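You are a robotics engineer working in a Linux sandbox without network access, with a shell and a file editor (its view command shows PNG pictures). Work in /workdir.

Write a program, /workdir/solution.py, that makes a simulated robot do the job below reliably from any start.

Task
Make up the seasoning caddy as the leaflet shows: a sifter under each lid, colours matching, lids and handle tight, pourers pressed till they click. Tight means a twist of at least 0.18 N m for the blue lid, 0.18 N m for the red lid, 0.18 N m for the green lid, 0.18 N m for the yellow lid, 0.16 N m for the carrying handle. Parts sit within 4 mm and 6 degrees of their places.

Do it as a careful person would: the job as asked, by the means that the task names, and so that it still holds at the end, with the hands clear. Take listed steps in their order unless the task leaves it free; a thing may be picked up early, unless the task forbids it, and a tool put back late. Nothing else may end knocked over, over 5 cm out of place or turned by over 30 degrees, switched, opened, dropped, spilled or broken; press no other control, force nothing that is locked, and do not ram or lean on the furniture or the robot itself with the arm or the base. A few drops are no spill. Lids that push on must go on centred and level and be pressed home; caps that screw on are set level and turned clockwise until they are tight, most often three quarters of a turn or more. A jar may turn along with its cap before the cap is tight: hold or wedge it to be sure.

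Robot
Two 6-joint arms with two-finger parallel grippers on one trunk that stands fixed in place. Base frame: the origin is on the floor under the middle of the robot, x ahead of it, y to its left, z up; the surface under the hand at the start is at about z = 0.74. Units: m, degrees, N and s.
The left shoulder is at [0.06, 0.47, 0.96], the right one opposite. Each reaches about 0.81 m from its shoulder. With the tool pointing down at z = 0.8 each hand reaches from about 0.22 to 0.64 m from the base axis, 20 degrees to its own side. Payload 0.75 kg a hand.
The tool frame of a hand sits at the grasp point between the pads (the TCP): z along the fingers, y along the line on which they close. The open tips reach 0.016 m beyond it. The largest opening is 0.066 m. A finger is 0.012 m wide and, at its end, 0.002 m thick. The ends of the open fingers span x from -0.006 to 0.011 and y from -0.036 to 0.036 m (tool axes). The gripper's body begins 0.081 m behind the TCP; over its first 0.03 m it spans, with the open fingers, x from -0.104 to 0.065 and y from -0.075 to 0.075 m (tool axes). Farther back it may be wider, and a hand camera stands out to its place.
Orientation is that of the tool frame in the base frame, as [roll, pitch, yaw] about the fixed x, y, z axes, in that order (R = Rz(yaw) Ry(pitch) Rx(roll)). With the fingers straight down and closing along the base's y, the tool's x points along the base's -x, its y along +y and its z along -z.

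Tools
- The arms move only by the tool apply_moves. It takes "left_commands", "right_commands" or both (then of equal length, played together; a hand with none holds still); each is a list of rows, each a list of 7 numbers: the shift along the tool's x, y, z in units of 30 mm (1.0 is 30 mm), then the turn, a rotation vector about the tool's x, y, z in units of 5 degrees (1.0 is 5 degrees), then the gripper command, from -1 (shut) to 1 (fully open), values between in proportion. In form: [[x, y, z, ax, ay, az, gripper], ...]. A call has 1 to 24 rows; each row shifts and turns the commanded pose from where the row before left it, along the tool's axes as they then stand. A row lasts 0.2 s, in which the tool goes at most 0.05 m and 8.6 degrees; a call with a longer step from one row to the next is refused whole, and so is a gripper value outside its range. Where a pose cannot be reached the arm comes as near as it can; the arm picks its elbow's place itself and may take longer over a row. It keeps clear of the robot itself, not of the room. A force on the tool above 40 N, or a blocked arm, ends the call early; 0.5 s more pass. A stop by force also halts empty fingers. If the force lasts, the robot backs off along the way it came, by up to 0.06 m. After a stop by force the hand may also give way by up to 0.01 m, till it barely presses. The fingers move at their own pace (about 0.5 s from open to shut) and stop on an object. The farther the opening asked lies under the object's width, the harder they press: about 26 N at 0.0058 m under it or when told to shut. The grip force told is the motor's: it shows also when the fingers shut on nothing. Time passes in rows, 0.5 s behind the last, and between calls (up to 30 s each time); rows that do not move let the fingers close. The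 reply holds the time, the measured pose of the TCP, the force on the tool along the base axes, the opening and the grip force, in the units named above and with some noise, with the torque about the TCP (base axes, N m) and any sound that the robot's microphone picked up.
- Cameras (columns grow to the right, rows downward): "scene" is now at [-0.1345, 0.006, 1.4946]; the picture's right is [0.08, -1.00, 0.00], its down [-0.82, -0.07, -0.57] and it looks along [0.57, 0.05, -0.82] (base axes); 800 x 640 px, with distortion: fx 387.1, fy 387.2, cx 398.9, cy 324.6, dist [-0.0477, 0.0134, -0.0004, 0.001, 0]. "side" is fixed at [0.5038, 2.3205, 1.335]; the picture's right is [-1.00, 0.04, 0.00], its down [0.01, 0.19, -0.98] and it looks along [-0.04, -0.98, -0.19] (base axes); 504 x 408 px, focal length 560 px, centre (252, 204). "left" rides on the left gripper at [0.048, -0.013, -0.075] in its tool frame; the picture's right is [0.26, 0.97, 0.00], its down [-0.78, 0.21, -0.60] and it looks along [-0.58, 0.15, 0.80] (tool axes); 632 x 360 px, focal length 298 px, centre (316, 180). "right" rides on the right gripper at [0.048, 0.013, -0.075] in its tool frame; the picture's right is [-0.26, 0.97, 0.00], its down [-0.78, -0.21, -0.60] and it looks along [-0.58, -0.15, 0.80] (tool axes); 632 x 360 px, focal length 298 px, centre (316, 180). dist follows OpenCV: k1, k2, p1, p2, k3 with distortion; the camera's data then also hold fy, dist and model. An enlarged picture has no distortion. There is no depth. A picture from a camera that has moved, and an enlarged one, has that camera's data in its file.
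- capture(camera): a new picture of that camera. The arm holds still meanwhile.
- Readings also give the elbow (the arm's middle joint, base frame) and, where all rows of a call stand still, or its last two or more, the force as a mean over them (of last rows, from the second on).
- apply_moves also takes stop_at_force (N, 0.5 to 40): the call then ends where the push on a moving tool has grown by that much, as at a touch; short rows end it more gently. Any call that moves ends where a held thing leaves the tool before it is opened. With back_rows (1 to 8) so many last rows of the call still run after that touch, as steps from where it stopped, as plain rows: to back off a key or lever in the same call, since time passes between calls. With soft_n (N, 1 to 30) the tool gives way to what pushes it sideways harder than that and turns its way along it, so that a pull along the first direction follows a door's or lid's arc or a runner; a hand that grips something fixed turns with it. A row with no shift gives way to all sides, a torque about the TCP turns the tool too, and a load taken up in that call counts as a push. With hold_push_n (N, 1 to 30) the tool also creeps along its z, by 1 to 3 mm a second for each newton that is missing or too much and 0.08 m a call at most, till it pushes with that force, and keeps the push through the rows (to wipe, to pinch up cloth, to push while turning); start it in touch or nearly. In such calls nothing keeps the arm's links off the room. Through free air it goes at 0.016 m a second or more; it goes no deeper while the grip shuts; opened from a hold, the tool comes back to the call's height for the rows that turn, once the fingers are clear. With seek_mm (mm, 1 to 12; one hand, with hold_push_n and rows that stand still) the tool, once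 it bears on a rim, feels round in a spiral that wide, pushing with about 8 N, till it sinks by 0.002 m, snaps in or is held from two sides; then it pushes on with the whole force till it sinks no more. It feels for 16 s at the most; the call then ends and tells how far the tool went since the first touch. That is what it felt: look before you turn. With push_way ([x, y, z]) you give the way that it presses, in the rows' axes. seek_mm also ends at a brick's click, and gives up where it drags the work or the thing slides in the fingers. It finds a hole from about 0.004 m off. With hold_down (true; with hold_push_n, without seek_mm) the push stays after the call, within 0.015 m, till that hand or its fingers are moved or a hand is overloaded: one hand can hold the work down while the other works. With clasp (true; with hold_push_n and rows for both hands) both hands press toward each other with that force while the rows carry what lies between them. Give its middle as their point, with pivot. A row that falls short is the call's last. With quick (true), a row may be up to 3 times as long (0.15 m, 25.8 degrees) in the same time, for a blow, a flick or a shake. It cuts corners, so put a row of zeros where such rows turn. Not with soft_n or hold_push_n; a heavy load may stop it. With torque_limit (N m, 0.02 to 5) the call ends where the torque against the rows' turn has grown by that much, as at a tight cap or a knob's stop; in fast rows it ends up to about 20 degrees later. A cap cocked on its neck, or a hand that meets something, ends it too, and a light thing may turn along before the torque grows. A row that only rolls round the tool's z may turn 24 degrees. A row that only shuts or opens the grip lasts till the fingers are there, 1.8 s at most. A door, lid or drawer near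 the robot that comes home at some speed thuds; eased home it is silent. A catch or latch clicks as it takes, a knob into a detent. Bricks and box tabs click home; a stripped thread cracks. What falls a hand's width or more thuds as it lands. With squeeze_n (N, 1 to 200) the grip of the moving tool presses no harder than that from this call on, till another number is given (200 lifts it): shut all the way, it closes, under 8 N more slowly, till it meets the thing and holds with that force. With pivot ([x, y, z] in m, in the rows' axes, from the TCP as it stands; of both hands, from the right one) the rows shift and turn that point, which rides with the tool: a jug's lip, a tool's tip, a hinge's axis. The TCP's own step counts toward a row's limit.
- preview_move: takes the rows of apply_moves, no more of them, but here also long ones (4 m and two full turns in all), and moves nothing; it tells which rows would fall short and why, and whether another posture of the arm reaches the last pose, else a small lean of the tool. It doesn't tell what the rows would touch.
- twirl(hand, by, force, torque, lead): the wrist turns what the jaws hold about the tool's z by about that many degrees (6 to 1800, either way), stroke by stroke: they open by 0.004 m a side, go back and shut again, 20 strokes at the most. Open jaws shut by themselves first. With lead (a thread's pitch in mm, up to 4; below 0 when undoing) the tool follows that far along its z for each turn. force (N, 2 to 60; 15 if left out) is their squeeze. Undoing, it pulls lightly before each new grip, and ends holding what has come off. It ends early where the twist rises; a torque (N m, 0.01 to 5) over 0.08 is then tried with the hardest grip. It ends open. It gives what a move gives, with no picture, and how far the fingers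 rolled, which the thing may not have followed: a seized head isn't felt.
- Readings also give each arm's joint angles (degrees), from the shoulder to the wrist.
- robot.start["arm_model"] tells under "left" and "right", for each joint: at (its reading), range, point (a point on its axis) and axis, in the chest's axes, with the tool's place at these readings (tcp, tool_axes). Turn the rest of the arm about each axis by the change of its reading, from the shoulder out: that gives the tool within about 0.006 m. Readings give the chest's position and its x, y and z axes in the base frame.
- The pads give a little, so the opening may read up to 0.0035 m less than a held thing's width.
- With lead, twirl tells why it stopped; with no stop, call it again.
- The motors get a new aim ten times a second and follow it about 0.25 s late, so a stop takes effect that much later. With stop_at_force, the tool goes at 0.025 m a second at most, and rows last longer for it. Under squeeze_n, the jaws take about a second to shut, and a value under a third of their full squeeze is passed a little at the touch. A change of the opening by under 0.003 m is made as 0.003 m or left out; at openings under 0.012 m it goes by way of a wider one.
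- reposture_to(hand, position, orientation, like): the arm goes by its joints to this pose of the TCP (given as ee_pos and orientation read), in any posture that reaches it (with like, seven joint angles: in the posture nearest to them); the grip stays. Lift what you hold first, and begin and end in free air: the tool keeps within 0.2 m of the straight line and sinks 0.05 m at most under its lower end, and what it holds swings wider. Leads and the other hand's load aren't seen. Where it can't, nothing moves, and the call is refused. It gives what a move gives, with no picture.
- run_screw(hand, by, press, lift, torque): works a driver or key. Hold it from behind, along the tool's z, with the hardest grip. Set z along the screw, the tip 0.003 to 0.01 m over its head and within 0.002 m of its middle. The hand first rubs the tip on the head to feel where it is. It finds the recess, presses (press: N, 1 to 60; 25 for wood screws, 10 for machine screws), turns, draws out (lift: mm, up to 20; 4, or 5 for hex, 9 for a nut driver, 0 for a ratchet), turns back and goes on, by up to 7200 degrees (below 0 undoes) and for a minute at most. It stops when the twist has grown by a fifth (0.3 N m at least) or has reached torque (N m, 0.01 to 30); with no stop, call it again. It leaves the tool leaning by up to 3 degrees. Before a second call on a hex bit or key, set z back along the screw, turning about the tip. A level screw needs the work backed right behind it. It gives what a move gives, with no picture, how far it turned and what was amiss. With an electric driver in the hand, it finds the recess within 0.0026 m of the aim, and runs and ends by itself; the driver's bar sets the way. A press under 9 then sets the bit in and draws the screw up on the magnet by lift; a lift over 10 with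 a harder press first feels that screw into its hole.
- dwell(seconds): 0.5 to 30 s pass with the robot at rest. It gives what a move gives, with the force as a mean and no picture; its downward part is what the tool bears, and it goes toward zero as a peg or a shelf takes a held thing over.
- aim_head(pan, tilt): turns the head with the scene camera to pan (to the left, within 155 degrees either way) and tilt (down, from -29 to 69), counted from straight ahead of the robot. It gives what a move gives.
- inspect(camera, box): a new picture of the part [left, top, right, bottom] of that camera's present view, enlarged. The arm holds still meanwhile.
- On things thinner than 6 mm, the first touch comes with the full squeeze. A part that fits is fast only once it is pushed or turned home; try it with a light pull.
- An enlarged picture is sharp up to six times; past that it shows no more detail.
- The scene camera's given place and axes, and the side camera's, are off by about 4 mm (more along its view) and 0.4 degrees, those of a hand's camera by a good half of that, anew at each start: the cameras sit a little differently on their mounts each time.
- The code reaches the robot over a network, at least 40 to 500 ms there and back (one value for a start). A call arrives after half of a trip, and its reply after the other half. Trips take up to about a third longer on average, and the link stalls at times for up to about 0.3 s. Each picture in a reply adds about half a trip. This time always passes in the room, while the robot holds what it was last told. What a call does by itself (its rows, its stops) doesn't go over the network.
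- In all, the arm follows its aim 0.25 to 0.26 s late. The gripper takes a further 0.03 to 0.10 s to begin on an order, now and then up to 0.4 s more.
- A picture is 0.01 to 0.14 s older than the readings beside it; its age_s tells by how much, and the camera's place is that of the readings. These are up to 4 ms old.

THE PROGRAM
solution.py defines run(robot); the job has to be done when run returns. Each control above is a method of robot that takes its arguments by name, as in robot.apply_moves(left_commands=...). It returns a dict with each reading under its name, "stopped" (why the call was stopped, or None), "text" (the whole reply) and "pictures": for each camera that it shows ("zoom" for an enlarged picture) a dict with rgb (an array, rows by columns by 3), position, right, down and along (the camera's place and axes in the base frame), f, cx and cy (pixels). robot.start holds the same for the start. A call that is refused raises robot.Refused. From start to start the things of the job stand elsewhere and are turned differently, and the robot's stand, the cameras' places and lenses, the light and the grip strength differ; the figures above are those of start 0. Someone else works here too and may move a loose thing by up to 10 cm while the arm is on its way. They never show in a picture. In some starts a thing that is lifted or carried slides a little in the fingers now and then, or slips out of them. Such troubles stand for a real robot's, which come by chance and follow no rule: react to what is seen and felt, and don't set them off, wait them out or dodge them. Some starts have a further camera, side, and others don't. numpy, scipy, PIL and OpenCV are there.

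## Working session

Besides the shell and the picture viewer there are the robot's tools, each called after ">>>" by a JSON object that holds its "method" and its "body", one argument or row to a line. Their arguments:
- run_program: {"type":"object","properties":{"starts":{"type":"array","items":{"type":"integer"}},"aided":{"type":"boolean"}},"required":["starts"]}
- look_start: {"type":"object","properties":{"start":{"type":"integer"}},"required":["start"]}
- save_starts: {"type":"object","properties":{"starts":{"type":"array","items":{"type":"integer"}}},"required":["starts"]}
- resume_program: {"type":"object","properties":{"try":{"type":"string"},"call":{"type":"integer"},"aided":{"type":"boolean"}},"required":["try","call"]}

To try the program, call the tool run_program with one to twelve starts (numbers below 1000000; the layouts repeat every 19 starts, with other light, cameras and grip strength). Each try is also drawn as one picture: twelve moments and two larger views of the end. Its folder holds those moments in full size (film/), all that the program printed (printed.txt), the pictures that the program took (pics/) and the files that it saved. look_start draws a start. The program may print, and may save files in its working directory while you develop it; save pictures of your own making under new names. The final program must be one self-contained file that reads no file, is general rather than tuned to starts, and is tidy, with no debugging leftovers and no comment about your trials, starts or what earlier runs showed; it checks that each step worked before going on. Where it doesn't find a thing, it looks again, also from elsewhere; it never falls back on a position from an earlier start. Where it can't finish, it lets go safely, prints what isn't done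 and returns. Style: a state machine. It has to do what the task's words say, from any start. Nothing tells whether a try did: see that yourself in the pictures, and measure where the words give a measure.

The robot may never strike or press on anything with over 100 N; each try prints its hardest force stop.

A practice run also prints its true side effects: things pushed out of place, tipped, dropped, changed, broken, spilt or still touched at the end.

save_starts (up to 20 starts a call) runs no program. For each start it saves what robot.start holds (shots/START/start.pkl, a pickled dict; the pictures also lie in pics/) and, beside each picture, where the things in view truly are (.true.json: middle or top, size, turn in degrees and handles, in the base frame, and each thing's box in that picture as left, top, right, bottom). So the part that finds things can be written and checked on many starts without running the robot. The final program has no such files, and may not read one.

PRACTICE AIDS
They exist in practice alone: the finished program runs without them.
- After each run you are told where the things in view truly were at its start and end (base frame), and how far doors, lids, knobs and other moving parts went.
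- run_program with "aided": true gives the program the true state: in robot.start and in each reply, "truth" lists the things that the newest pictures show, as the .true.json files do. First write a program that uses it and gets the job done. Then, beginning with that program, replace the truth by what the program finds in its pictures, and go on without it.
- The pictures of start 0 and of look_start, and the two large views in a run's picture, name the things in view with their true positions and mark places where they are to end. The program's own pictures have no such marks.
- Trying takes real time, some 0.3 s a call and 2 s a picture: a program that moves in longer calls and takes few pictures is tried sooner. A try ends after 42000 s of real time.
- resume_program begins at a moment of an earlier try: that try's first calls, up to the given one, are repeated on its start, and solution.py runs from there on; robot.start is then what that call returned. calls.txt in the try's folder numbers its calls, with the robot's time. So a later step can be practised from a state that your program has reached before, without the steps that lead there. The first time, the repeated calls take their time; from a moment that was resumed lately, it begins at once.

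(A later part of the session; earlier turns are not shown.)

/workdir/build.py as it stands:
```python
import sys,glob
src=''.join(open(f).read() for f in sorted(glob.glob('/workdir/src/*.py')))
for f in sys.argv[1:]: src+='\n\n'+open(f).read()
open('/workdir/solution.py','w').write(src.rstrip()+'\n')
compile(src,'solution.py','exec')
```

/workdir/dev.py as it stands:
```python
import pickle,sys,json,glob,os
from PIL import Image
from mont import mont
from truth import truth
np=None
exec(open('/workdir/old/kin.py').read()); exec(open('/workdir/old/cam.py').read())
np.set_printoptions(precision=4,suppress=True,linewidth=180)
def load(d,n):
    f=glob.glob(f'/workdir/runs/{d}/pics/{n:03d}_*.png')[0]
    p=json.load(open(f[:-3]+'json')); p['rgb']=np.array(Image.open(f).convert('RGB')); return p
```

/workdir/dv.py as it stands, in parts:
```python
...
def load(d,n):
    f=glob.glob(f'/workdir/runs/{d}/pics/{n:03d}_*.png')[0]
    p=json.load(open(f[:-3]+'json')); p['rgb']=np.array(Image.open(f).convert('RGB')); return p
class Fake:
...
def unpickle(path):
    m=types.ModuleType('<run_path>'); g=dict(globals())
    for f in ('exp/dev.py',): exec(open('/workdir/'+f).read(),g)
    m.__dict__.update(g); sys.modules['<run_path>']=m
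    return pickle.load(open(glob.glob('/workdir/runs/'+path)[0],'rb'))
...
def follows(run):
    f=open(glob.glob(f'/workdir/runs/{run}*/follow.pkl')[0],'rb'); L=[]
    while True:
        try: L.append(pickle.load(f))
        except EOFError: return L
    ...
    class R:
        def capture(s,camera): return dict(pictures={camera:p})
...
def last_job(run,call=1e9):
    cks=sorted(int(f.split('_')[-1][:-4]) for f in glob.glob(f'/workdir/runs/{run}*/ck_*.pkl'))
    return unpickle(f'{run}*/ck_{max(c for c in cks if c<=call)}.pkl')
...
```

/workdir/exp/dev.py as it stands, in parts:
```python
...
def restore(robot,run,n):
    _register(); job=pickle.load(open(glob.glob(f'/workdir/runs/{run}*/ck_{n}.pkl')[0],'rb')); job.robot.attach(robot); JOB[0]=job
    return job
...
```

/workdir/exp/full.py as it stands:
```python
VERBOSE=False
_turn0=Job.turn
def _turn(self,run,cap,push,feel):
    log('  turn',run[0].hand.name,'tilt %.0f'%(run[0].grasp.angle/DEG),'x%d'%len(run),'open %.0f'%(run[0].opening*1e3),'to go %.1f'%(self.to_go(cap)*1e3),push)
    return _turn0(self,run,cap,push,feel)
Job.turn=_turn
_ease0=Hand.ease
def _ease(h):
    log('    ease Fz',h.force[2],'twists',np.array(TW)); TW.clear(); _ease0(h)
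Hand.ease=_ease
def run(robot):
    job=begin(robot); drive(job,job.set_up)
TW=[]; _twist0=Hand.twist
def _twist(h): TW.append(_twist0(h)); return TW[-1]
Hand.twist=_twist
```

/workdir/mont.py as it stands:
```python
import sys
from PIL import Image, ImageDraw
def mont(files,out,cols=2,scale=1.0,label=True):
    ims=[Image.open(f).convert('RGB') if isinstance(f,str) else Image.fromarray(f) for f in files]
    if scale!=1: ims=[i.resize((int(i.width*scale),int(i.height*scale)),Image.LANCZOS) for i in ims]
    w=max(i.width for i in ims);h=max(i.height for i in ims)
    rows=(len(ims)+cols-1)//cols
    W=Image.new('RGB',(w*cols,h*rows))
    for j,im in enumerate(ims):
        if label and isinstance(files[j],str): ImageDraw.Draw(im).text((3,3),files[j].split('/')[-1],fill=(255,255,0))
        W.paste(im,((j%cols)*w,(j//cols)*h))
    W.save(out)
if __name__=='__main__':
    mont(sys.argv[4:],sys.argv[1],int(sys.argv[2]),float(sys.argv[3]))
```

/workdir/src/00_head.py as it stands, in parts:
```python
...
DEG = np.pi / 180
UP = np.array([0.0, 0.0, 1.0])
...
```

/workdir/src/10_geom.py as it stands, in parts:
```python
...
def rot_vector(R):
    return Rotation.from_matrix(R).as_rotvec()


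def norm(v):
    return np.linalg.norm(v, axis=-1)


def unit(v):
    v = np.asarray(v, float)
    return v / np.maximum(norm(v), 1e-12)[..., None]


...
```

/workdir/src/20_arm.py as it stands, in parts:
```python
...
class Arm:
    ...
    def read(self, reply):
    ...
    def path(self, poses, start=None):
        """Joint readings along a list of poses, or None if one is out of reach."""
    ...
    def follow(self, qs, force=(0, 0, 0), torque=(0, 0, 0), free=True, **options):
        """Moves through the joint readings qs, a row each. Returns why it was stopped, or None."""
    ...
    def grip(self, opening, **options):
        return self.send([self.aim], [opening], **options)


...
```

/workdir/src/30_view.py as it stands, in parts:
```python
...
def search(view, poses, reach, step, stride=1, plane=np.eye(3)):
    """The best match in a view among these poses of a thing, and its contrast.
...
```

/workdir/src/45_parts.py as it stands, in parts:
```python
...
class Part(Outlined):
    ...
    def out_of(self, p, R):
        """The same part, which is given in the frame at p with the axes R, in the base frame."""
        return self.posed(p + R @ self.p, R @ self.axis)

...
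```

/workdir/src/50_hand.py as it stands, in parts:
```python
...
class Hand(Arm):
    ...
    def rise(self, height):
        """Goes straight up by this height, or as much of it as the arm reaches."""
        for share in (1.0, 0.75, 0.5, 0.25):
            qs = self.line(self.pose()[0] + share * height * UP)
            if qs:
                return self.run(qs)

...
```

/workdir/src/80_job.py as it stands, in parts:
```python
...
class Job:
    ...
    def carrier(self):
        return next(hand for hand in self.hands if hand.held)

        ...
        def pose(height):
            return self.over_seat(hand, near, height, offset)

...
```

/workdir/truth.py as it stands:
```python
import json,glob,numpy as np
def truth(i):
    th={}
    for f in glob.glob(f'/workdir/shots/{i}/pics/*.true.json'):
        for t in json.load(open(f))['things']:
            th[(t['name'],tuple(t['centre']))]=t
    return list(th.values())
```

```bash
cd /workdir && sed -n 80,140p dv.py | cut -c1-220; cat > vs.py <<'E'
import sys,glob
from PIL import Image
# vs.py run_start calls... -> tmp/a.png
fs=[]
for a in sys.argv[1:]:
    if '_' in a: run=a; continue
    fs+=sorted(glob.glob(f'runs/{run}/v_{int(a):04d}_*.jpg'))[:1] or sorted(glob.glob(f'runs/{run}/pics/{int(a):03d}_*.png'))[:1]
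ims=[Image.open(f).convert('RGB').resize((632,360)) for f in fs]
c=3; r=-(-len(ims)//c); S=Image.new('RGB',(632*c,360*r))
for k,i in enumerate(ims): S.paste(i,(632*(k%c),360*(k//c)))
S.save('tmp/a.png'); print(len(ims))
E
python3 vs.py 052_start63 383 386 390 585 590 594 052_start65 302 307 311 052_start84 415 421 425
```

```text
def hand_view(run,ck,hand,png):
    """the view of a hand at a checkpoint, from a saved picture"""
    job=unpickle(f'{run}*/ck_{ck}.pkl'); h=[h for h in job.hands if h.name==hand][0]
    f=glob.glob(f'/workdir/runs/{run}*/pics/{png}')[0]; p=json.load(open(f[:-3]+'json')); p['rgb']=np.array(Image.open(f).convert('RGB'))
    v=View(p,h.camera(),h.gain); h.hide_fingers(v); return job,h,v

def kept(path):
    d=unpickle(path[len('/workdir/runs/'):] if path.startswith('/') else path); v=d['view']
    raw=cv2.imdecode(v.raw,1); w=View.__new__(View); w.__dict__.update(v.__dict__); w.raw=raw; w.rgb=raw*np.float32(d['gain'])
    w.hidden=np.float32(np.unpackbits(v.hidden)[:raw.shape[0]*raw.shape[1]].reshape(raw.shape[:2])); d['view']=w
    for k,p in d.items():
        if type(p).__name__=='Part': d[k]=Part(p.kind,p.colour,p.p,p.axis)
    return d
def picture_at(run,call):
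    """the picture file of a call"""
    d=glob.glob(f'/workdir/runs/{run}*')[0]; calls=[int(l.split()[0]) for l in open(d+'/calls.txt') if l.split()[-1] in('capture','inspect')]
    pics=sorted(glob.glob(d+'/pics/*.png'),key=lambda f:int(os.path.basename(f).split('_')[0])); pics=[p for p in pics if int(os.path.basename(p).split('_')[0])>0]
    return dict(zip(calls[::-1],pics[::-1]))[call]
def load_view(run,ck,call,hand):
    """held part at the place checkpoint ck, view at a later call"""
    job=unpickle(f'{run}*/ck_{ck}.pkl'); h=[h for h in job.hands if h.name==hand][0]
    f=picture_at(run,call); p=json.load(open(f[:-3]+'json')); p['rgb']=np.array(Image.open(f).convert('RGB'))
    h.q=[x for x in follows(run) if x['n']<call and x['hand']==hand][-1]['q']
    class R:
        def capture(s,camera): return dict(pictures={camera:p})
    H=Hand.__new__(Hand); H.__dict__.update(h.__dict__); H.robot=R(); H.held=Part(h.held.kind,h.held.colour,h.held.p,h.held.axis)
    return job,H,H.look()
def hand_views(run,lo=0,hi=1e9):
    """(call, job, hand, view) for each hand picture of a run, with the world of the checkpoint before it"""
    d=glob.glob(f'/workdir/runs/{run}*')[0]; calls=[int(l.split()[0]) for l in open(d+'/calls.txt') if l.split()[-1] in('capture','inspect')]
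    pics=sorted(glob.glob(d+'/pics/*.png'),key=lambda f:int(os.path.basename(f).split('_')[0])); pics=[p for p in pics if int(os.path.basename(p).split('_')[0])>0]
    cks=sorted(int(f.split('_')[-1][:-4]) for f in glob.glob(d+'/ck_*.pkl')); F=follows(run); cur=None
    for n,f in sorted(zip(calls[::-1],pics[::-1])):
        name=f.split('_')[-1][:-4]
        if name not in('left','right') or n<cks[0] or not lo<=n<=hi: continue
        ck=max(c for c in cks if c<n)
        if ck!=cur: job=unpickle(f'{run}*/ck_{ck}.pkl'); cur=ck
        h=[h for h in job.hands if h.name==name][0]; p=json.load(open(f[:-3]+'json')); p['rgb']=np.array(Image.open(f).convert('RGB'))
        H=Hand.__new__(Hand); H.__dict__.update(h.__dict__); last=[x for x in F if x['n']<n and x['hand']==name][-1]; H.q=last['q']
        H.robot=types.SimpleNamespace(capture=lambda camera:dict(pictures={camera:p}))
        H.held=h.held and last['held'] and Part(h.held.kind,h.held.colour,h.held.p,h.held.axis); H.width=h.width if H.held else OPEN
        yield n,fresh(job.world),H,H.look()
def fresh(w):
    P=lambda p:Part(p.kind,p.colour,p.p,p.axis)
    W=World(Caddy(*w.caddy.state)); W.trays={k:Tray(*t.state) for k,t in w.trays.items()}; W.leaflet=Leaflet(*w.leaflet.state); W.edge=TableEdge(*w.edge.state)
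    W.loose=[P(p) for p in w.loose]; W.fitted={k:P(p) for k,p in w.fitted.items()}; return W
def tile_at(run,call,job):
    f=picture_at(run,call); p=json.load(open(f[:-3]+'json')); p['rgb']=np.array(Image.open(f).convert('RGB'))
    return View(p,job.eye.pose,job.eye.gain)
def last_job(run,call=1e9):
    cks=sorted(int(f.split('_')[-1][:-4]) for f in glob.glob(f'/workdir/runs/{run}*/ck_*.pkl'))
    return unpickle(f'{run}*/ck_{max(c for c in cks if c<=call)}.pkl')
def shade(v): 
    w=copy.copy(v); w.rgb=v.rgb*(1-.4*v.hidden[...,None]); return w
12
```

View /workdir/tmp/a.png

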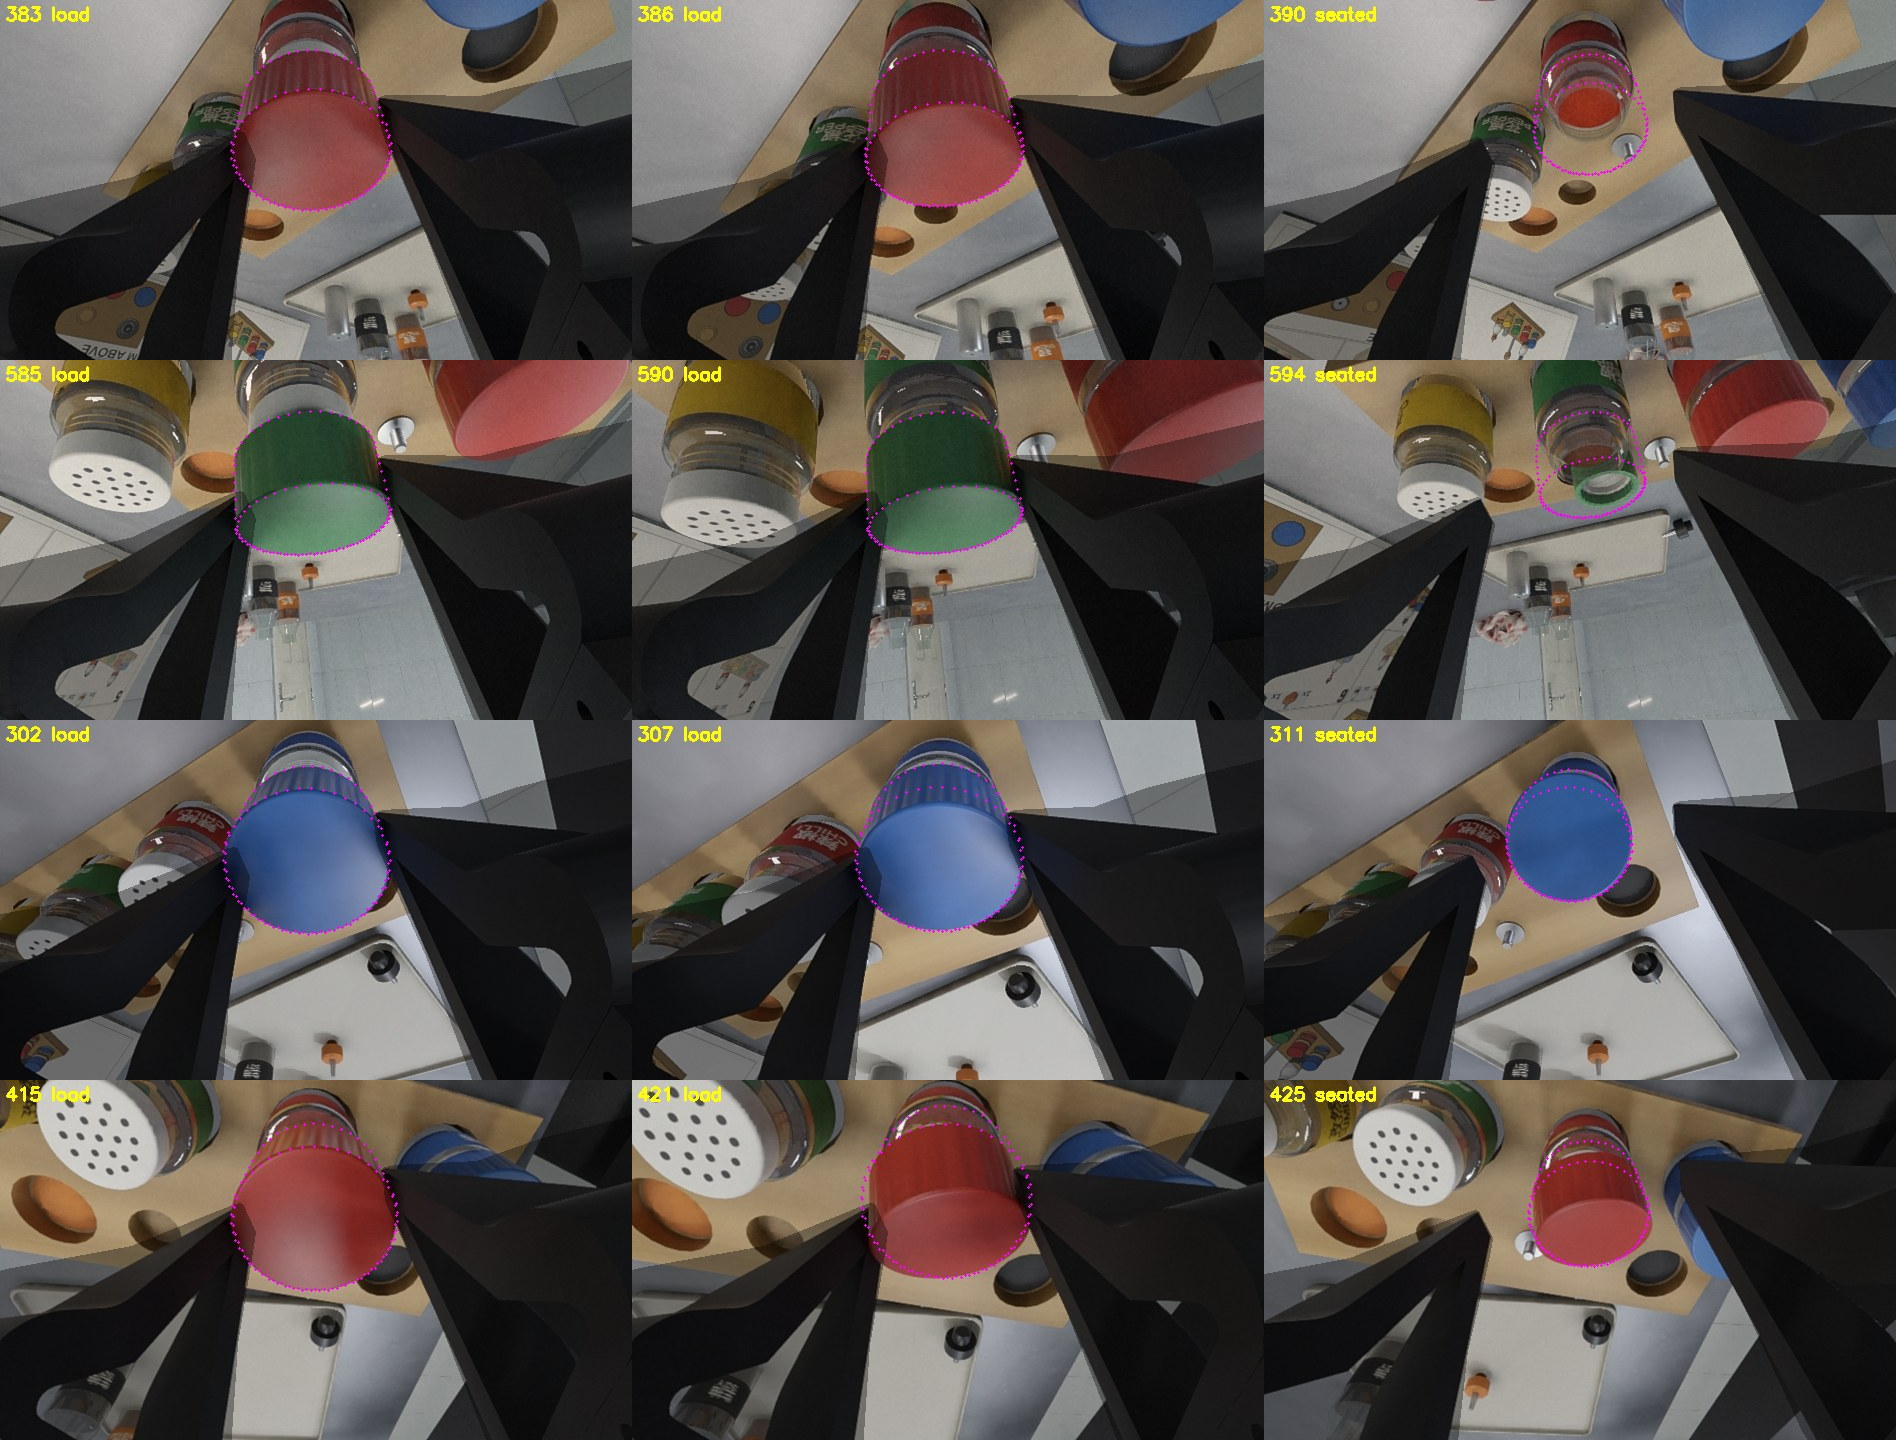

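```bash
cd /workdir && ls runs/052_start63 | grep -v '^v_\|^ck_\|^k_' ; ls runs/052_start63/pics | sed -n 100,106p; sed -n 583,596p runs/052_start63/calls.txt | cut -c1-200; cat > t73.py <<'E'
from dv import *
for run,a,b in (('052_start63',383,390),('052_start63',585,594),('052_start65',302,311),('052_start84',415,425)):
    job=last_job(run,a); H={h.name:h for h in job.hands}; print(run)
    for x in follows(run):
        if a<=x['n']<=b:
            h=H[x['hand']]; p,R=h.pose(x['q']); pt,Rt=h.pose(x['qs'][-1]); 
            foot=h.held.out_of(p,R).p if h.held else p
            print(x['n'],x['hand'],len(x['qs']),'foot',np.round(foot*1e3,1),'err',np.round((p-pt)*1e3,1),'rot err',np.round(rot_vector(R@Rt.T)/DEG,1),'F',x['F'],x['force'],x['held'])
E
python3 t73.py
```

```text
calls.txt
dev.log
film
film.png
follow.pkl
pics
printed.txt
solution.py
1062_left.png
1066_left.json
1066_left.png
1070_zoom.json
1070_zoom.png
1071_zoom.json
1071_zoom.png
583 1180.7 s capture
584 1182.2 s apply_moves
585 1182.3 s capture
586 1183.7 s apply_moves
587 1184.5 s apply_moves
588 1185.6 s apply_moves
589 1187.5 s apply_moves
590 1187.7 s capture
591 1189.6 s apply_moves
592 1190.7 s apply_moves
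593 1192.2 s apply_moves
594 1192.4 s capture
595 1198.5 s apply_moves
596 1201.8 s apply_moves
052_start63
384 right 1 foot [391.3  51.7 829.7] err [-0.5 -0.1 -0.6] rot err [ 0.1  0.1 -0.1] F [-10.7 -16.6  -1.4] (0, 0, 0) lid
385 right 6 foot [392.8  53.9 815.2] err [0.9 2.  4.9] rot err [ 0.6 -0.2 -0.1] F [-2.8 -2.8  6. ] (0, 0, 0) lid
388 right 2 foot [392.1  55.1 841.4] err [-0.3  0.5 -4. ] rot err [-0.2  0.1  0.1] F [-0.9  1.4 -4.9] (0, 0, 0) None
389 right 5 foot [386.   36.6 845.2] err [ 1.5 -1.8 -1.3] rot err [ 0.1  0.1 -0.3] F [2.4 4.7 2.6] (0, 0, 0) None
052_start63
586 right 1 foot [459.9  58.5 831.4] err [-0.3 -0.1  2. ] rot err [-0.2  0.1  0.1] F [-2.5 -2.3  0. ] (0, 0, 0) lid
587 right 1 foot [460.2  57.5 825.7] err [-0.  -1.1 -3.7] rot err [-0.1  0.  -0.3] F [ 7.   8.8 -0.3] (0, 0, 0) lid
588 right 1 foot [461.1  59.2 831.1] err [0.8 0.5 1.7] rot err [ 0.2 -0.1 -0.1] F [-9.5 -8.5 -0.5] (0, 0, 0) lid
589 right 6 foot [460.8  60.6 814.9] err [0.5 1.8 5.5] rot err [ 0.5  0.1 -0.1] F [0.5 1.  7.7] (0, 0, 0) lid
592 right 2 foot [461.7  59.2 846.4] err [ 0.1 -0.4 -3.5] rot err [-0.3  0.1 -0.1] F [ 0.1  0.3 -5.5] (0, 0, 0) None
593 right 3 foot [463.2  26.7 843.2] err [ 2.  -1.2 -0.4] rot err [ 0.1  0.  -0.3] F [13.  13.7 -1.9] (0, 0, 0) None
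052_start65
303 right 1 foot [273.9  13.2 830.3] err [-0.   0.5 -0.2] rot err [ 0.4 -0.1  0.2] F [ -6.4 -13.6   0.3] (0, 0, 0) lid
304 right 6 foot [275.3  15.6 821.6] err [ 1.3  2.7 11. ] rot err [ 1.  -0.5 -0. ] F [ 0.7  0.5 12.3] (0, 0, 0) lid
305 right 1 foot [274.8  14.2 814.7] err [0.9 1.5 4.2] rot err [ 0.4 -0.2 -0.1] F [-3.6 -7.2 12.1] [-0. -0. -4.] lid
306 right 1 foot [274.8  14.3 814.8] err [-0.   0.1  0.1] rot err [-0.   0.   0.1] F [-0.8 -4.1  0.9] (0, 0, 0) lid
309 right 2 foot [275.6  14.9 848.7] err [ 0.7  0.6 -4.3] rot err [-0.2 -0.  -0.1] F [ 0.3  1.8 -3.7] (0, 0, 0) None
310 right 2 foot [270.1   4.5 845.3] err [-0.1  0.8 -1.7] rot err [-0.3 -0.   0.1] F [ 5.5 14.8 -1.6] (0, 0, 0) None
052_start84
416 right 1 foot [340.   25.8 832.1] err [-0.3  0.2  1.9] rot err [ 0.2 -0.1  0.2] F [ -6.8 -11.4   0.3] (0, 0, 0) lid
417 right 1 foot [340.4  26.  830. ] err [ 0.2  0.5 -0.2] rot err [-0.2  0.1  0.1] F [ -8.  -13.8  -0.3] (0, 0, 0) lid
418 right 6 foot [340.7  29.2 820.9] err [ 0.4  3.4 10.7] rot err [ 0.8 -0.3  0.1] F [ 5.7  9.7 13.5] (0, 0, 0) lid
419 right 1 foot [340.6  29.3 818.2] err [0.3 3.4 8. ] rot err [ 1.  -0.3 -0.1] F [ 3.7  8.1 15.8] [-0. -0. -4.] lid
420 right 1 foot [339.9  29.4 818.2] err [-0.7  0.1 -0.1] rot err [-0.1 -0.   0.1] F [-2.5 -3.5 -0.6] (0, 0, 0) lid
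423 right 2 foot [339.9  28.9 854.9] err [ 0.1 -0.2 -3.8] rot err [-0.3  0.2 -0. ] F [-0.6  0.4 -4.7] (0, 0, 0) None
424 right 2 foot [346.2  14.3 844.9] err [ 2.1 -0.4 -1.8] rot err [ 0.   0.  -0.1] F [10.9 17.6 -0.2] (0, 0, 0) None
```

```bash
cd /workdir && grep -c . /dev/null; grep -h "TROUBLE" runs/04[4-8]_*/dev.log | grep -i "lid" | cut -c1-150; cat > t74.py <<'E'
from dv import *
import re
kind=sys.argv[1]
for d in sorted(sum([glob.glob(f'runs/{r}_*') for r in sys.argv[2].split(',')],[])):
    run=os.path.basename(d)
    if not os.path.exists(d+'/follow.pkl'): continue
    L=open(d+'/dev.log').read().split('\n'); F=follows(run+'/') if 0 else None
    f=open(d+'/follow.pkl','rb'); F=[]
    while True:
        try: F.append(pickle.load(f))
        except EOFError: break
    for x in F:
        if x['held']==kind and not x['free'] and len(x['qs'])>2 and not any(x['force']):
            cks=sorted(int(f.split('_')[-1][:-4]) for f in glob.glob(d+'/ck_*.pkl')); job=unpickle(f"{run}/ck_{max(c for c in cks if c<=x['n'])}.pkl"); h=[h for h in job.hands if h.name==x['hand']][0]
            if not h.held: continue
            foot=lambda q:h.held.out_of(*h.pose(q)).p
            a,b,t=foot(x['q0']),foot(x['q']),foot(x['qs'][-1])
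            if t[2]>a[2]: continue
            out=unit((a-h.shoulder)*[1,1,0]); side=np.cross(UP,out)
            rel=[l for l in L if 'REL' in l and int(l[1:].split()[0])<=x['n']]; nxt=[l for l in L if ('load' in l or 'seated' in l) and int(l[1:].split()[0])>x['n']][:2]
            tl=[re.search(r'tilt (\d+)/',l).group(1) if 'tilt' in l else '-' for l in nxt]
            print(run[:3],run[9:],x['n'],x['hand'][0],'ang%3.0f'%(h.grasp.angle/DEG),'reach %.2f'%norm((a-h.shoulder)[:2]),'start off %4.1f %4.1f'%((a-t)@out*1e3,(a-t)@side*1e3),'end %4.1f %4.1f z %4.1f'%((b-t)@out*1e3,(b-t)@side*1e3,(b-t)[2]*1e3),'Fz %4.1f'%x['F'][2],'REL',rel[-1].split()[-2:] if rel else '',tl)
E
python3 t74.py lid 047,048,052
```

```text
0
[482 894s] TROUBLE tighten red lid it does not come tight
[649 1238s] TROUBLE tighten green lid the green lid is not seen on its seat
[685 1317s] TROUBLE tighten green lid the green lid is not seen on its seat
[720 1397s] TROUBLE tighten green lid the green lid is not seen on its seat
[792 1529s] TROUBLE tighten green lid it does not come tight
[805 1552s] TROUBLE screw green lid the green lid is not seen on its seat
[817 1573s] TROUBLE screw green lid the green lid is not seen on its seat
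[640 1085s] TROUBLE tighten red lid it does not come tight
[717 1236s] TROUBLE fetch green lid the right camera does not see it where it was
[729 1255s] TROUBLE fetch green lid the right camera does not see it where it was
[748 1285s] TROUBLE place green lid the green lid is not made out in the right hand
[791 1358s] TROUBLE screw green lid the green lid is not seen on its seat
[855 1503s] TROUBLE screw green lid the green lid is not seen on its seat
[868 1526s] TROUBLE screw green lid the green lid is not seen on its seat
[814 1662s] TROUBLE tighten yellow lid the hands cannot both reach it
[306 569s] TROUBLE place blue lid the right hand cannot reach
[309 572s] TROUBLE recover blue lid no free way for the right hand
[312 576s] TROUBLE recover blue lid no free way for the right hand
[315 579s] TROUBLE recover blue lid no free way for the right hand
[318 582s] TROUBLE recover blue lid no free way for the right hand
[320 584s] TROUBLE recover blue lid no free way for the right hand
[322 587s] TROUBLE recover blue lid no free way for the right hand
[323 588s] TROUBLE recover blue lid no free way for the right hand
[324 589s] TROUBLE recover blue lid no free way for the right hand
[637 1240s] TROUBLE screw yellow lid the left hand cannot reach
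[357 741s] TROUBLE screw blue lid the left camera does not make out the caddy
[643 1414s] TROUBLE fetch yellow lid the right camera does not see it where it was
[55 130s] TROUBLE slide blue jar the caddy has moved
047 40 293 r ang  0 reach 0.57 start off  0.0 -0.1 end  1.1  0.0 z  2.7 Fz  6.3 REL ['-0.2', '-0.1'] ['0', '0']
047 40 402 r ang 10 reach 0.59 start off -0.2  0.3 end  1.6 -0.8 z  5.3 Fz  2.4 REL ['0.6', '-0.0'] ['5', '0']
047 40 541 r ang 20 reach 0.62 start off -0.3  0.5 end  1.1 -0.5 z  5.9 Fz  7.5 REL ['-0.5', '0.0'] ['0', '0']
047 40 653 r ang 30 reach 0.66 start off  0.2 -0.2 end  3.6 -0.5 z 12.8 Fz 10.6 REL ['-0.2', '0.4'] ['2', '0']
047 41 300 r ang 10 reach 0.59 start off -0.9  0.6 end  0.2  0.6 z  3.2 Fz  7.1 REL ['1.1', '-1.9'] ['0', '0']
047 41 406 r ang 10 reach 0.62 start off  0.5 -0.5 end  1.7 -0.1 z  4.5 Fz  6.3 REL ['1.4', '0.6'] ['7', '0']
047 41 512 r ang 20 reach 0.65 start off -0.4 -0.2 end -0.2 -0.2 z  3.3 Fz  4.5 REL ['1.5', '0.8'] ['1', '0']
047 41 625 r ang 30 reach 0.69 start off -0.4  0.4 end  1.8 -0.9 z  5.0 Fz  8.3 REL ['1.3', '-0.5'] ['1', '0']
047 43 311 r ang  0 reach 0.56 start off  0.2 -0.1 end -0.3  0.1 z  3.3 Fz  6.2 REL ['-0.0', '-0.2'] ['1', '0']
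047 43 475 r ang 10 reach 0.58 start off  0.0  0.7 end  0.3  0.1 z  3.2 Fz  5.4 REL ['0.3', '-0.1'] ['1', '0']
047 43 614 r ang 10 reach 0.61 start off  0.0 -0.6 end  0.2  0.1 z  2.3 Fz  2.5 REL ['-0.2', '-0.1'] ['1', '0']
047 43 735 r ang 20 reach 0.64 start off -0.5  0.2 end  0.0 -0.3 z  1.9 Fz  4.8 REL ['1.1', '-0.2'] ['0', '0']
047 48 291 r ang 10 reach 0.57 start off -0.4 -0.3 end  0.6 -0.0 z  2.9 Fz  5.4 REL ['0.6', '0.2'] ['1', '0']
047 48 397 r ang 10 reach 0.60 start off -0.1 -0.1 end  0.1 -0.4 z  2.8 Fz  6.0 REL ['0.8', '-0.3'] ['1', '0']
047 48 524 r ang 20 reach 0.63 start off -0.1 -0.1 end -0.1  0.0 z  2.7 Fz  5.8 REL ['0.5', '0.7'] ['1', '0']
047 48 670 r ang 40 reach 0.67 start off  0.3 -0.5 end  0.6 -0.6 z  2.2 Fz  7.0 REL ['0.1', '-0.2'] ['0', '0']
047 49 301 r ang  0 reach 0.57 start off -0.8 -0.2 end  1.1 -0.9 z  2.7 Fz  6.3 REL ['0.5', '0.5'] ['1', '0']
047 49 401 r ang 10 reach 0.60 start off -0.8  0.1 end -1.0  0.7 z  2.6 Fz  6.1 REL ['1.0', '0.2'] ['0', '0']
047 49 509 r ang 20 reach 0.64 start off  0.6 -0.7 end  0.9 -0.2 z  2.6 Fz  9.1 REL ['0.0', '1.3'] ['0', '0']
047 49 622 r ang 30 reach 0.68 start off  0.8  0.8 end  4.3  0.0 z 13.9 Fz 11.7 REL ['-0.0', '-0.1'] ['0', '0']
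047 53 311 r ang 10 reach 0.58 start off  0.4 -0.5 end  3.9 -1.0 z 12.8 Fz 14.0 REL ['0.2', '0.7'] ['1', '0']
047 53 420 r ang 20 reach 0.62 start off -0.1 -0.1 end  1.1  0.0 z  5.1 Fz  6.0 REL ['0.6', '0.8'] ['1', '0']
047 53 557 r ang 30 reach 0.66 start off  0.0 -0.2 end  0.3 -0.3 z  2.7 Fz  5.0 REL ['0.1', '0.2'] ['0', '0']
047 53 702 r ang 40 reach 0.70 start off  0.9 -0.1 end  0.3 -1.4 z  2.4 Fz  3.9 REL ['-0.3', '-0.6'] ['0', '0']
047 57 340 r ang  0 reach 0.55 start off -0.1 -0.2 end  0.4  0.0 z  2.5 Fz  7.2 REL ['-0.5', '-0.2'] ['1', '0']
047 57 459 r ang  0 reach 0.58 start off -0.3 -0.1 end -0.3 -0.5 z  3.6 Fz  8.6 REL ['0.2', '1.2'] ['7', '0']
047 57 602 r ang 10 reach 0.61 start off -0.3  0.5 end  1.0 -0.2 z  3.8 Fz  5.4 REL ['1.0', '-0.3'] ['7', '0']
047 57 712 r ang 20 reach 0.64 start off -0.3  0.2 end -0.5  0.2 z  3.0 Fz  4.5 REL ['-1.2', '0.4'] ['1', '0']
048 54 299 r ang 10 reach 0.58 start off -0.8  0.2 end -1.4  0.3 z  2.6 Fz  6.8 REL ['0.5', '0.9'] ['0', '0']
048 54 412 r ang 10 reach 0.60 start off  0.0 -0.2 end  0.3 -0.4 z  2.1 Fz  6.6 REL ['-0.4', '-0.5'] ['1', '0']
048 54 521 r ang 20 reach 0.64 start off  0.4  0.9 end -0.5 -0.1 z  2.0 Fz  4.8 REL ['0.5', '-0.2'] ['0', '0']
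048 54 649 r ang 30 reach 0.67 start off -2.0  0.0 end -0.7  0.1 z  2.4 Fz  5.4 REL ['-0.2', '-0.2'] ['1', '0']
048 56 293 r ang  0 reach 0.57 start off -0.9 -0.1 end  0.8 -0.3 z  2.7 Fz  6.7 REL ['0.6', '0.4'] ['2', '0']
048 56 403 r ang 10 reach 0.59 start off  0.1 -0.3 end  0.3 -0.7 z  2.2 Fz  5.2 REL ['0.5', '0.1'] ['0', '0']
048 56 513 r ang 10 reach 0.62 start off  1.5  0.2 end  1.5 -0.2 z  2.5 Fz  6.4 REL ['0.1', '-0.6'] ['1', '0']
048 56 620 r ang 20 reach 0.65 start off -0.2 -0.0 end -0.3 -0.2 z  2.5 Fz  5.7 REL ['-0.4', '-0.1'] ['0', '0']
048 58 294 r ang  0 reach 0.57 start off  0.0  0.3 end  0.6  0.2 z  2.7 Fz  7.4 REL ['0.8', '-0.9'] ['1', '0']
048 58 403 r ang 10 reach 0.60 start off  1.2  0.2 end  4.3 -0.7 z 13.3 Fz 12.7 REL ['-0.2', '0.2'] ['8', '7']
048 58 417 r ang 10 reach 0.60 start off  0.1 -0.1 end  0.5  0.0 z  3.1 Fz  4.7 REL ['-0.4', '-0.5'] ['1', '0']
048 58 522 r ang 20 reach 0.62 start off -0.7 -0.6 end  1.1 -0.0 z  2.6 Fz  5.6 REL ['-0.3', '-0.3'] ['2', '0']
048 58 636 r ang 30 reach 0.66 start off -0.7 -0.3 end  0.4 -0.2 z  2.6 Fz  3.5 REL ['-0.2', '-0.4'] ['1', '0']
052 55 285 r ang  0 reach 0.54 start off  0.4 -0.4 end -0.5 -0.6 z  2.5 Fz  9.0 REL ['-0.3', '-0.1'] ['0', '0']
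052 55 388 r ang  0 reach 0.56 start off -0.1 -0.3 end -0.3 -0.7 z  3.2 Fz  6.7 REL ['0.7', '0.4'] ['1', '0']
052 55 518 r ang 10 reach 0.60 start off -0.1  0.4 end -0.4  0.5 z  2.8 Fz  7.8 REL ['-0.2', '-0.2'] ['1', '0']
052 55 645 r ang 20 reach 0.64 start off -0.2 -0.5 end  2.2 -0.1 z  5.1 Fz  6.4 REL ['0.3', '0.3'] ['1', '0']
052 63 288 r ang 10 reach 0.58 start off  0.6 -1.1 end -0.8 -0.2 z  2.5 Fz  6.0 REL ['0.5', '0.4'] ['0', '0']
052 63 385 r ang 10 reach 0.62 start off -0.3  0.4 end  2.4  0.3 z  4.9 Fz  6.0 REL ['-0.1', '-0.4'] ['9', '-']
052 63 481 r ang 20 reach 0.62 start off -0.1  0.2 end  0.2  0.4 z  3.0 Fz  5.9 REL ['-0.3', '-0.2'] ['0', '0']
052 63 589 r ang 30 reach 0.66 start off  1.0 -0.3 end  1.9  0.8 z  5.5 Fz  7.7 REL ['0.6', '-0.4'] ['1', '-']
052 63 696 l ang 10 reach 0.57 start off  0.8 -0.3 end  1.6 -0.4 z  4.7 Fz  7.8 REL ['1.1', '-0.6'] ['1', '0']
052 63 817 r ang 40 reach 0.70 start off -0.5  0.2 end  0.5  0.5 z  2.8 Fz  4.8 REL ['-0.3', '-0.4'] ['0', '0']
052 65 304 r ang  0 reach 0.53 start off  0.6  0.2 end  3.4 -0.1 z 11.0 Fz 12.3 REL ['0.3', '-0.1'] ['9', '22']
052 65 349 r ang  0 reach 0.53 start off  0.1 -0.1 end  4.9 -2.0 z 15.7 Fz 15.1 REL ['1.4', '1.2'] ['0', '0']
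052 65 455 r ang  0 reach 0.56 start off -0.0  0.7 end -0.3 -0.1 z  2.5 Fz  9.3 REL ['-0.6', '0.9'] ['0', '0']
052 65 568 r ang 10 reach 0.59 start off -0.1  0.2 end  0.6  0.1 z  5.7 Fz  5.1 REL ['-0.3', '-0.3'] ['2', '0']
052 65 704 r ang 20 reach 0.63 start off  0.3 -0.7 end  2.0  0.3 z  4.7 Fz  6.5 REL ['0.3', '0.3'] ['1', '5']
052 82 316 r ang  0 reach 0.57 start off  0.5 -0.1 end  0.3 -0.3 z  3.0 Fz 10.4 REL ['0.3', '0.7'] ['1', '0']
052 82 419 r ang 10 reach 0.61 start off  0.7  0.2 end  2.4 -0.5 z  3.0 Fz  6.3 REL ['0.4', '-0.4'] ['2', '0']
052 82 524 r ang 20 reach 0.65 start off -0.5 -0.3 end  0.8  0.5 z  2.6 Fz  3.3 REL ['1.2', '-0.9'] ['1', '0']
052 82 652 r ang 40 reach 0.70 start off -0.3 -0.6 end -0.4 -0.7 z  2.6 Fz  5.8 REL ['0.4', '0.1'] ['0', '0']
052 84 313 r ang  0 reach 0.54 start off  0.3  0.4 end  1.7  0.0 z  3.2 Fz  6.2 REL ['0.8', '-0.3'] ['2', '0']
052 84 418 r ang  0 reach 0.57 start off  0.5  0.1 end  3.5  1.4 z 10.7 Fz 13.5 REL ['2.4', '0.8'] ['26', '25']
052 84 463 l ang  0 reach 0.52 start off  0.3 -0.8 end  3.7 -0.4 z 15.1 Fz 18.1 REL ['-0.7', '-0.6'] ['3', '2']
052 84 473 l ang  0 reach 0.52 start off  0.1  0.4 end  1.4  2.0 z  2.5 Fz  9.5 REL ['-0.8', '-0.0'] ['0', '0']
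052 84 580 r ang 10 reach 0.60 start off -0.1 -0.8 end  0.2  0.2 z  2.6 Fz  6.8 REL ['-0.4', '-0.8'] ['1', '0']
052 84 689 r ang 20 reach 0.64 start off  0.3  0.6 end  1.0  0.5 z  2.7 Fz  6.2 REL ['-0.1', '0.5'] ['0', '0']
```

```bash
cd /workdir && cat > exp/launch.py <<'E'
def run(robot):
    job=restore(robot,'052_start63',581)
    h=job.carrier()
    F=[]; f=open('/workdir/runs/052_start63/follow.pkl','rb')
    while True:
        try: F.append(pickle.load(f))
        except EOFError: break
    x=[x for x in F if x['n']==589][0]; h.aim=x['aim']; h.read(robot.start)
    def show(tag):
        r=robot.capture(camera=h.name); h.read(r); print(tag,'w %.1f'%(h.width*1e3),h.pose()[0]*1e3,h.force)
        for t in r.get('truth') or []:
            if any(n in t['name'] for n in('green','pepper','sifter')) and norm(np.array(t['centre'])[:2]-[.46,.05])<.05 or 'green' in t['name']: print('   ',t)
    show('before')
    h.opening=0.0; h.held=None
    h.grip(0.0626); show('open')
    robot.dwell(seconds=1); show('open2')
    h.rise(.03); show('rise')
E
python3 build.py exp/dev.py exp/full.py exp/launch.py; ls runs/052_start63/pics | head -3; ls runs/052_start63/pics | wc -l
```

```text
000_left.json
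000_left.png
000_right.json
450
```

>>> {"method": "resume_program", "body": {
  "try": "052_start63",
  "call": 590,
  "aided": true
}}

```text
start 63: the program crashed; ended at 1188 s after 1 calls; force stops 0; side effects: caddy lid2 is still touched; picture: runs/053_start63/film.png
truly, at the start (base frame, m): bamboo caddy middle [0.492, 0.094, 0.761], turned 162.0 degrees; salt jar middle [0.513, 0.316, 0.779], turned 66.0 degrees; sifter middle [0.379, -0.238, 0.745], turned -170.0 degrees; chilli jar middle [0.425, 0.489, 0.779], turned -117.0 degrees; sifter middle [0.473, -0.258, 0.749], turned 56.0 degrees; pepper jar middle [0.448, 0.39, 0.779], turned -90.0 degrees; sifter middle [0.443, -0.323, 0.749], turned -108.0 degrees; cumin jar middle [0.533, 0.449, 0.779], turned -15.0 degrees; sifter middle [0.615, -0.271, 0.749], turned -148.0 degrees; soy cruet middle [0.606, 0.367, 0.796], turned 56.0 degrees; vinegar cruet middle [0.602, 0.465, 0.796], turned 67.0 degrees; toothpick holder middle [0.608, 0.299, 0.774], turned 58.0 degrees; blue lid middle [0.538, -0.165, 0.755], turned -90.0 degrees; red lid middle [0.45, -0.188, 0.755], turned 22.0 degrees; green lid middle [0.538, -0.335, 0.755], turned -90.0 degrees; yellow lid middle [0.538, -0.25, 0.755], turned -90.0 degrees
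truly, at the end (base frame, m): bamboo caddy middle [0.426, 0.086, 0.761], turned -3.0 degrees; salt jar middle [0.318, 0.056, 0.787], turned 96.0 degrees; sifter middle [0.533, 0.042, 0.821], turned -123.0 degrees; chilli jar middle [0.388, 0.052, 0.787], turned -119.0 degrees; sifter middle [0.318, 0.056, 0.821], turned 160.0 degrees; pepper jar middle [0.461, 0.048, 0.787], turned -148.0 degrees; sifter middle [0.461, 0.048, 0.821], turned -32.0 degrees; cumin jar middle [0.533, 0.042, 0.787], turned -49.0 degrees; sifter middle [0.411, -0.244, 0.754], turned -22.0 degrees; soy cruet middle [0.606, 0.367, 0.796], turned 56.0 degrees; vinegar cruet middle [0.602, 0.465, 0.796], turned 67.0 degrees; toothpick holder middle [0.608, 0.299, 0.774], turned 58.0 degrees; blue lid middle [0.318, 0.056, 0.818], turned -2.0 degrees; red lid middle [0.388, 0.052, 0.818], turned -124.0 degrees; green lid middle [0.462, 0.049, 0.827], turned -51.0 degrees; yellow lid middle [0.538, -0.25, 0.755], turned -90.0 degrees
Traceback (most recent call last):
  File "solution.py", line 2642, in run
    show('before')
    ~~~~^^^^^^^^^^
  File "solution.py", line 2639, in show
    r=robot.capture(camera=h.name); h.read(r); print(tag,'w %.1f'%(h.width*1e3),h.pose()[0]*1e3,h.force)
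                                    ~~~~~~^^^
  File "solution.py", line 207, in read
    angles = get("joint angles")[[0, 1, 3, 4, 5, 6]] * DEG * [self.side, 1, 1, self.side, 1, self.side]
             ~~~^^^^^^^^^^^^^^^^
  File "solution.py", line 206, in <lambda>
    get = lambda key: np.array(reply[f"{self.name}_{key}"], float)
                               ~~~~~^^^^^^^^^^^^^^^^^^^^^^
KeyError: 'right_joint angles'
```

```bash
cd /workdir && cat > exp/launch.py <<'E'
def run(robot):
    job=restore(robot,'052_start63',581)
    h=job.carrier()
    F=[]; f=open('/workdir/runs/052_start63/follow.pkl','rb')
    while True:
        try: F.append(pickle.load(f))
        except EOFError: break
    x=[x for x in F if x['n']==589][0]; h.aim=x['aim']; h.q=x['q']
    def show(tag):
        r=robot.capture(camera=h.name); print(tag,'w %.1f'%(h.width*1e3),h.pose()[0]*1e3,h.force)
        for t in r.get('truth') or []:
            if any(n in t['name'] for n in('green','pepper','sifter')) and norm(np.array(t['centre'])[:2]-[.46,.05])<.05 or 'green' in t['name']: print('   ',t['name'],t['centre'],t['tilt'],t.get('foot_top_z'))
    h.opening=0.0; h.held=None
    h.grip(0.0626); show('open')
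    h.rise(.03); show('rise')
E
python3 build.py exp/dev.py exp/full.py exp/launch.py
```

```text
(no output)
```

>>> {"method": "resume_program", "body": {
  "try": "052_start63",
  "call": 590,
  "aided": true
}}

```text
start 63: the program ran to its end; ended at 1191 s after 4 calls; force stops 0; side effects: none; picture: runs/054_start63/film.png
truly, at the start (base frame, m): bamboo caddy middle [0.492, 0.094, 0.761], turned 162.0 degrees; salt jar middle [0.513, 0.316, 0.779], turned 66.0 degrees; sifter middle [0.379, -0.238, 0.745], turned -170.0 degrees; chilli jar middle [0.425, 0.489, 0.779], turned -117.0 degrees; sifter middle [0.473, -0.258, 0.749], turned 56.0 degrees; pepper jar middle [0.448, 0.39, 0.779], turned -90.0 degrees; sifter middle [0.443, -0.323, 0.749], turned -108.0 degrees; cumin jar middle [0.533, 0.449, 0.779], turned -15.0 degrees; sifter middle [0.615, -0.271, 0.749], turned -148.0 degrees; soy cruet middle [0.606, 0.367, 0.796], turned 56.0 degrees; vinegar cruet middle [0.602, 0.465, 0.796], turned 67.0 degrees; toothpick holder middle [0.608, 0.299, 0.774], turned 58.0 degrees; blue lid middle [0.538, -0.165, 0.755], turned -90.0 degrees; red lid middle [0.45, -0.188, 0.755], turned 22.0 degrees; green lid middle [0.538, -0.335, 0.755], turned -90.0 degrees; yellow lid middle [0.538, -0.25, 0.755], turned -90.0 degrees
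truly, at the end (base frame, m): bamboo caddy middle [0.426, 0.086, 0.761], turned -3.0 degrees; salt jar middle [0.318, 0.056, 0.787], turned 96.0 degrees; sifter middle [0.533, 0.042, 0.821], turned -123.0 degrees; chilli jar middle [0.388, 0.052, 0.787], turned -119.0 degrees; pepper jar middle [0.46, 0.046, 0.787], turned -144.0 degrees; sifter middle [0.41, 0.096, 0.788], turned 171.0 degrees; cumin jar middle [0.533, 0.042, 0.787], turned -49.0 degrees; sifter middle [0.411, -0.244, 0.754], turned -22.0 degrees; soy cruet middle [0.606, 0.367, 0.796], turned 56.0 degrees; vinegar cruet middle [0.602, 0.465, 0.796], turned 67.0 degrees; toothpick holder middle [0.608, 0.299, 0.774], turned 58.0 degrees; blue lid middle [0.318, 0.056, 0.818], turned -2.0 degrees; red lid middle [0.388, 0.052, 0.818], turned -124.0 degrees; green lid middle [0.41, 0.093, 0.789], turned -10.0 degrees; yellow lid middle [0.538, -0.25, 0.755], turned -90.0 degrees; black pourer middle [0.389, 0.308, 0.754], turned -163.0 degrees
open w 62.4 [461.23  57.9  837.35] [-5.8 -6.5 -0.8]
    pepper jar [0.46, 0.046, 0.787] 0 [0.752, 0.822]
    green lid [0.414, 0.093, 0.789] 90 [0.766, 0.813]
rise w 62.4 [461.72  57.44 864.31] [ 0.4 -0.8 -4.7]
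    pepper jar [0.46, 0.046, 0.787] 0 [0.752, 0.822]
    green lid [0.41, 0.093, 0.789] 90 [0.761, 0.817]
```

```bash
cd /workdir && sed -i "s/    h.opening=0.0; h.held=None/    h.opening=0.0; show('before'); h.ease(); show('eased'); h.held=None/" exp/launch.py && python3 build.py exp/dev.py exp/full.py exp/launch.py
```

```text
(no output)
```

>>> {"method": "resume_program", "body": {
  "try": "052_start63",
  "call": 590,
  "aided": true
}}

```text
start 63: the program ran to its end; ended at 1192 s after 7 calls; force stops 0; side effects: none; picture: runs/055_start63/film.png
truly, at the start (base frame, m): bamboo caddy middle [0.492, 0.094, 0.761], turned 162.0 degrees; salt jar middle [0.513, 0.316, 0.779], turned 66.0 degrees; sifter middle [0.379, -0.238, 0.745], turned -170.0 degrees; chilli jar middle [0.425, 0.489, 0.779], turned -117.0 degrees; sifter middle [0.473, -0.258, 0.749], turned 56.0 degrees; pepper jar middle [0.448, 0.39, 0.779], turned -90.0 degrees; sifter middle [0.443, -0.323, 0.749], turned -108.0 degrees; cumin jar middle [0.533, 0.449, 0.779], turned -15.0 degrees; sifter middle [0.615, -0.271, 0.749], turned -148.0 degrees; soy cruet middle [0.606, 0.367, 0.796], turned 56.0 degrees; vinegar cruet middle [0.602, 0.465, 0.796], turned 67.0 degrees; toothpick holder middle [0.608, 0.299, 0.774], turned 58.0 degrees; blue lid middle [0.538, -0.165, 0.755], turned -90.0 degrees; red lid middle [0.45, -0.188, 0.755], turned 22.0 degrees; green lid middle [0.538, -0.335, 0.755], turned -90.0 degrees; yellow lid middle [0.538, -0.25, 0.755], turned -90.0 degrees
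truly, at the end (base frame, m): bamboo caddy middle [0.426, 0.086, 0.761], turned -3.0 degrees; salt jar middle [0.318, 0.056, 0.787], turned 96.0 degrees; sifter middle [0.533, 0.042, 0.821], turned -123.0 degrees; chilli jar middle [0.388, 0.052, 0.787], turned -119.0 degrees; pepper jar middle [0.461, 0.047, 0.787], turned -148.0 degrees; cumin jar middle [0.533, 0.042, 0.787], turned -49.0 degrees; sifter middle [0.411, -0.244, 0.754], turned -22.0 degrees; soy cruet middle [0.606, 0.367, 0.796], turned 56.0 degrees; vinegar cruet middle [0.602, 0.465, 0.796], turned 67.0 degrees; toothpick holder middle [0.608, 0.299, 0.774], turned 58.0 degrees; blue lid middle [0.318, 0.056, 0.818], turned -2.0 degrees; red lid middle [0.388, 0.052, 0.818], turned -124.0 degrees; green lid middle [0.461, 0.047, 0.824], turned -52.0 degrees; yellow lid middle [0.538, -0.25, 0.755], turned -90.0 degrees; black pourer middle [0.389, 0.308, 0.754], turned -163.0 degrees; orange pourer middle [0.538, 0.39, 0.764], turned -90.0 degrees
before w 45.6 [460.53  58.78 837.77] [ 2.8  1.  -5.1]
    pepper jar [0.461, 0.048, 0.787] 0 [0.752, 0.822]
    green lid [0.462, 0.049, 0.827] 1 [0.815, 0.839]
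eased w 45.6 [460.52  58.5  837.96] [-8.5 -9.9 -0.9]
    pepper jar [0.461, 0.047, 0.787] 0 [0.752, 0.822]
    green lid [0.462, 0.049, 0.827] 1 [0.815, 0.84]
open w 62.4 [461.45  58.42 837.44] [ 3.3  3.4 -0.6]
    pepper jar [0.461, 0.047, 0.787] 0 [0.752, 0.822]
    green lid [0.461, 0.047, 0.824] 0 [0.813, 0.836]
rise w 62.4 [461.51  57.64 864.44] [-0.2  0.7 -4.9]
    pepper jar [0.461, 0.047, 0.787] 0 [0.752, 0.822]
    green lid [0.461, 0.047, 0.824] 0 [0.813, 0.836]
```

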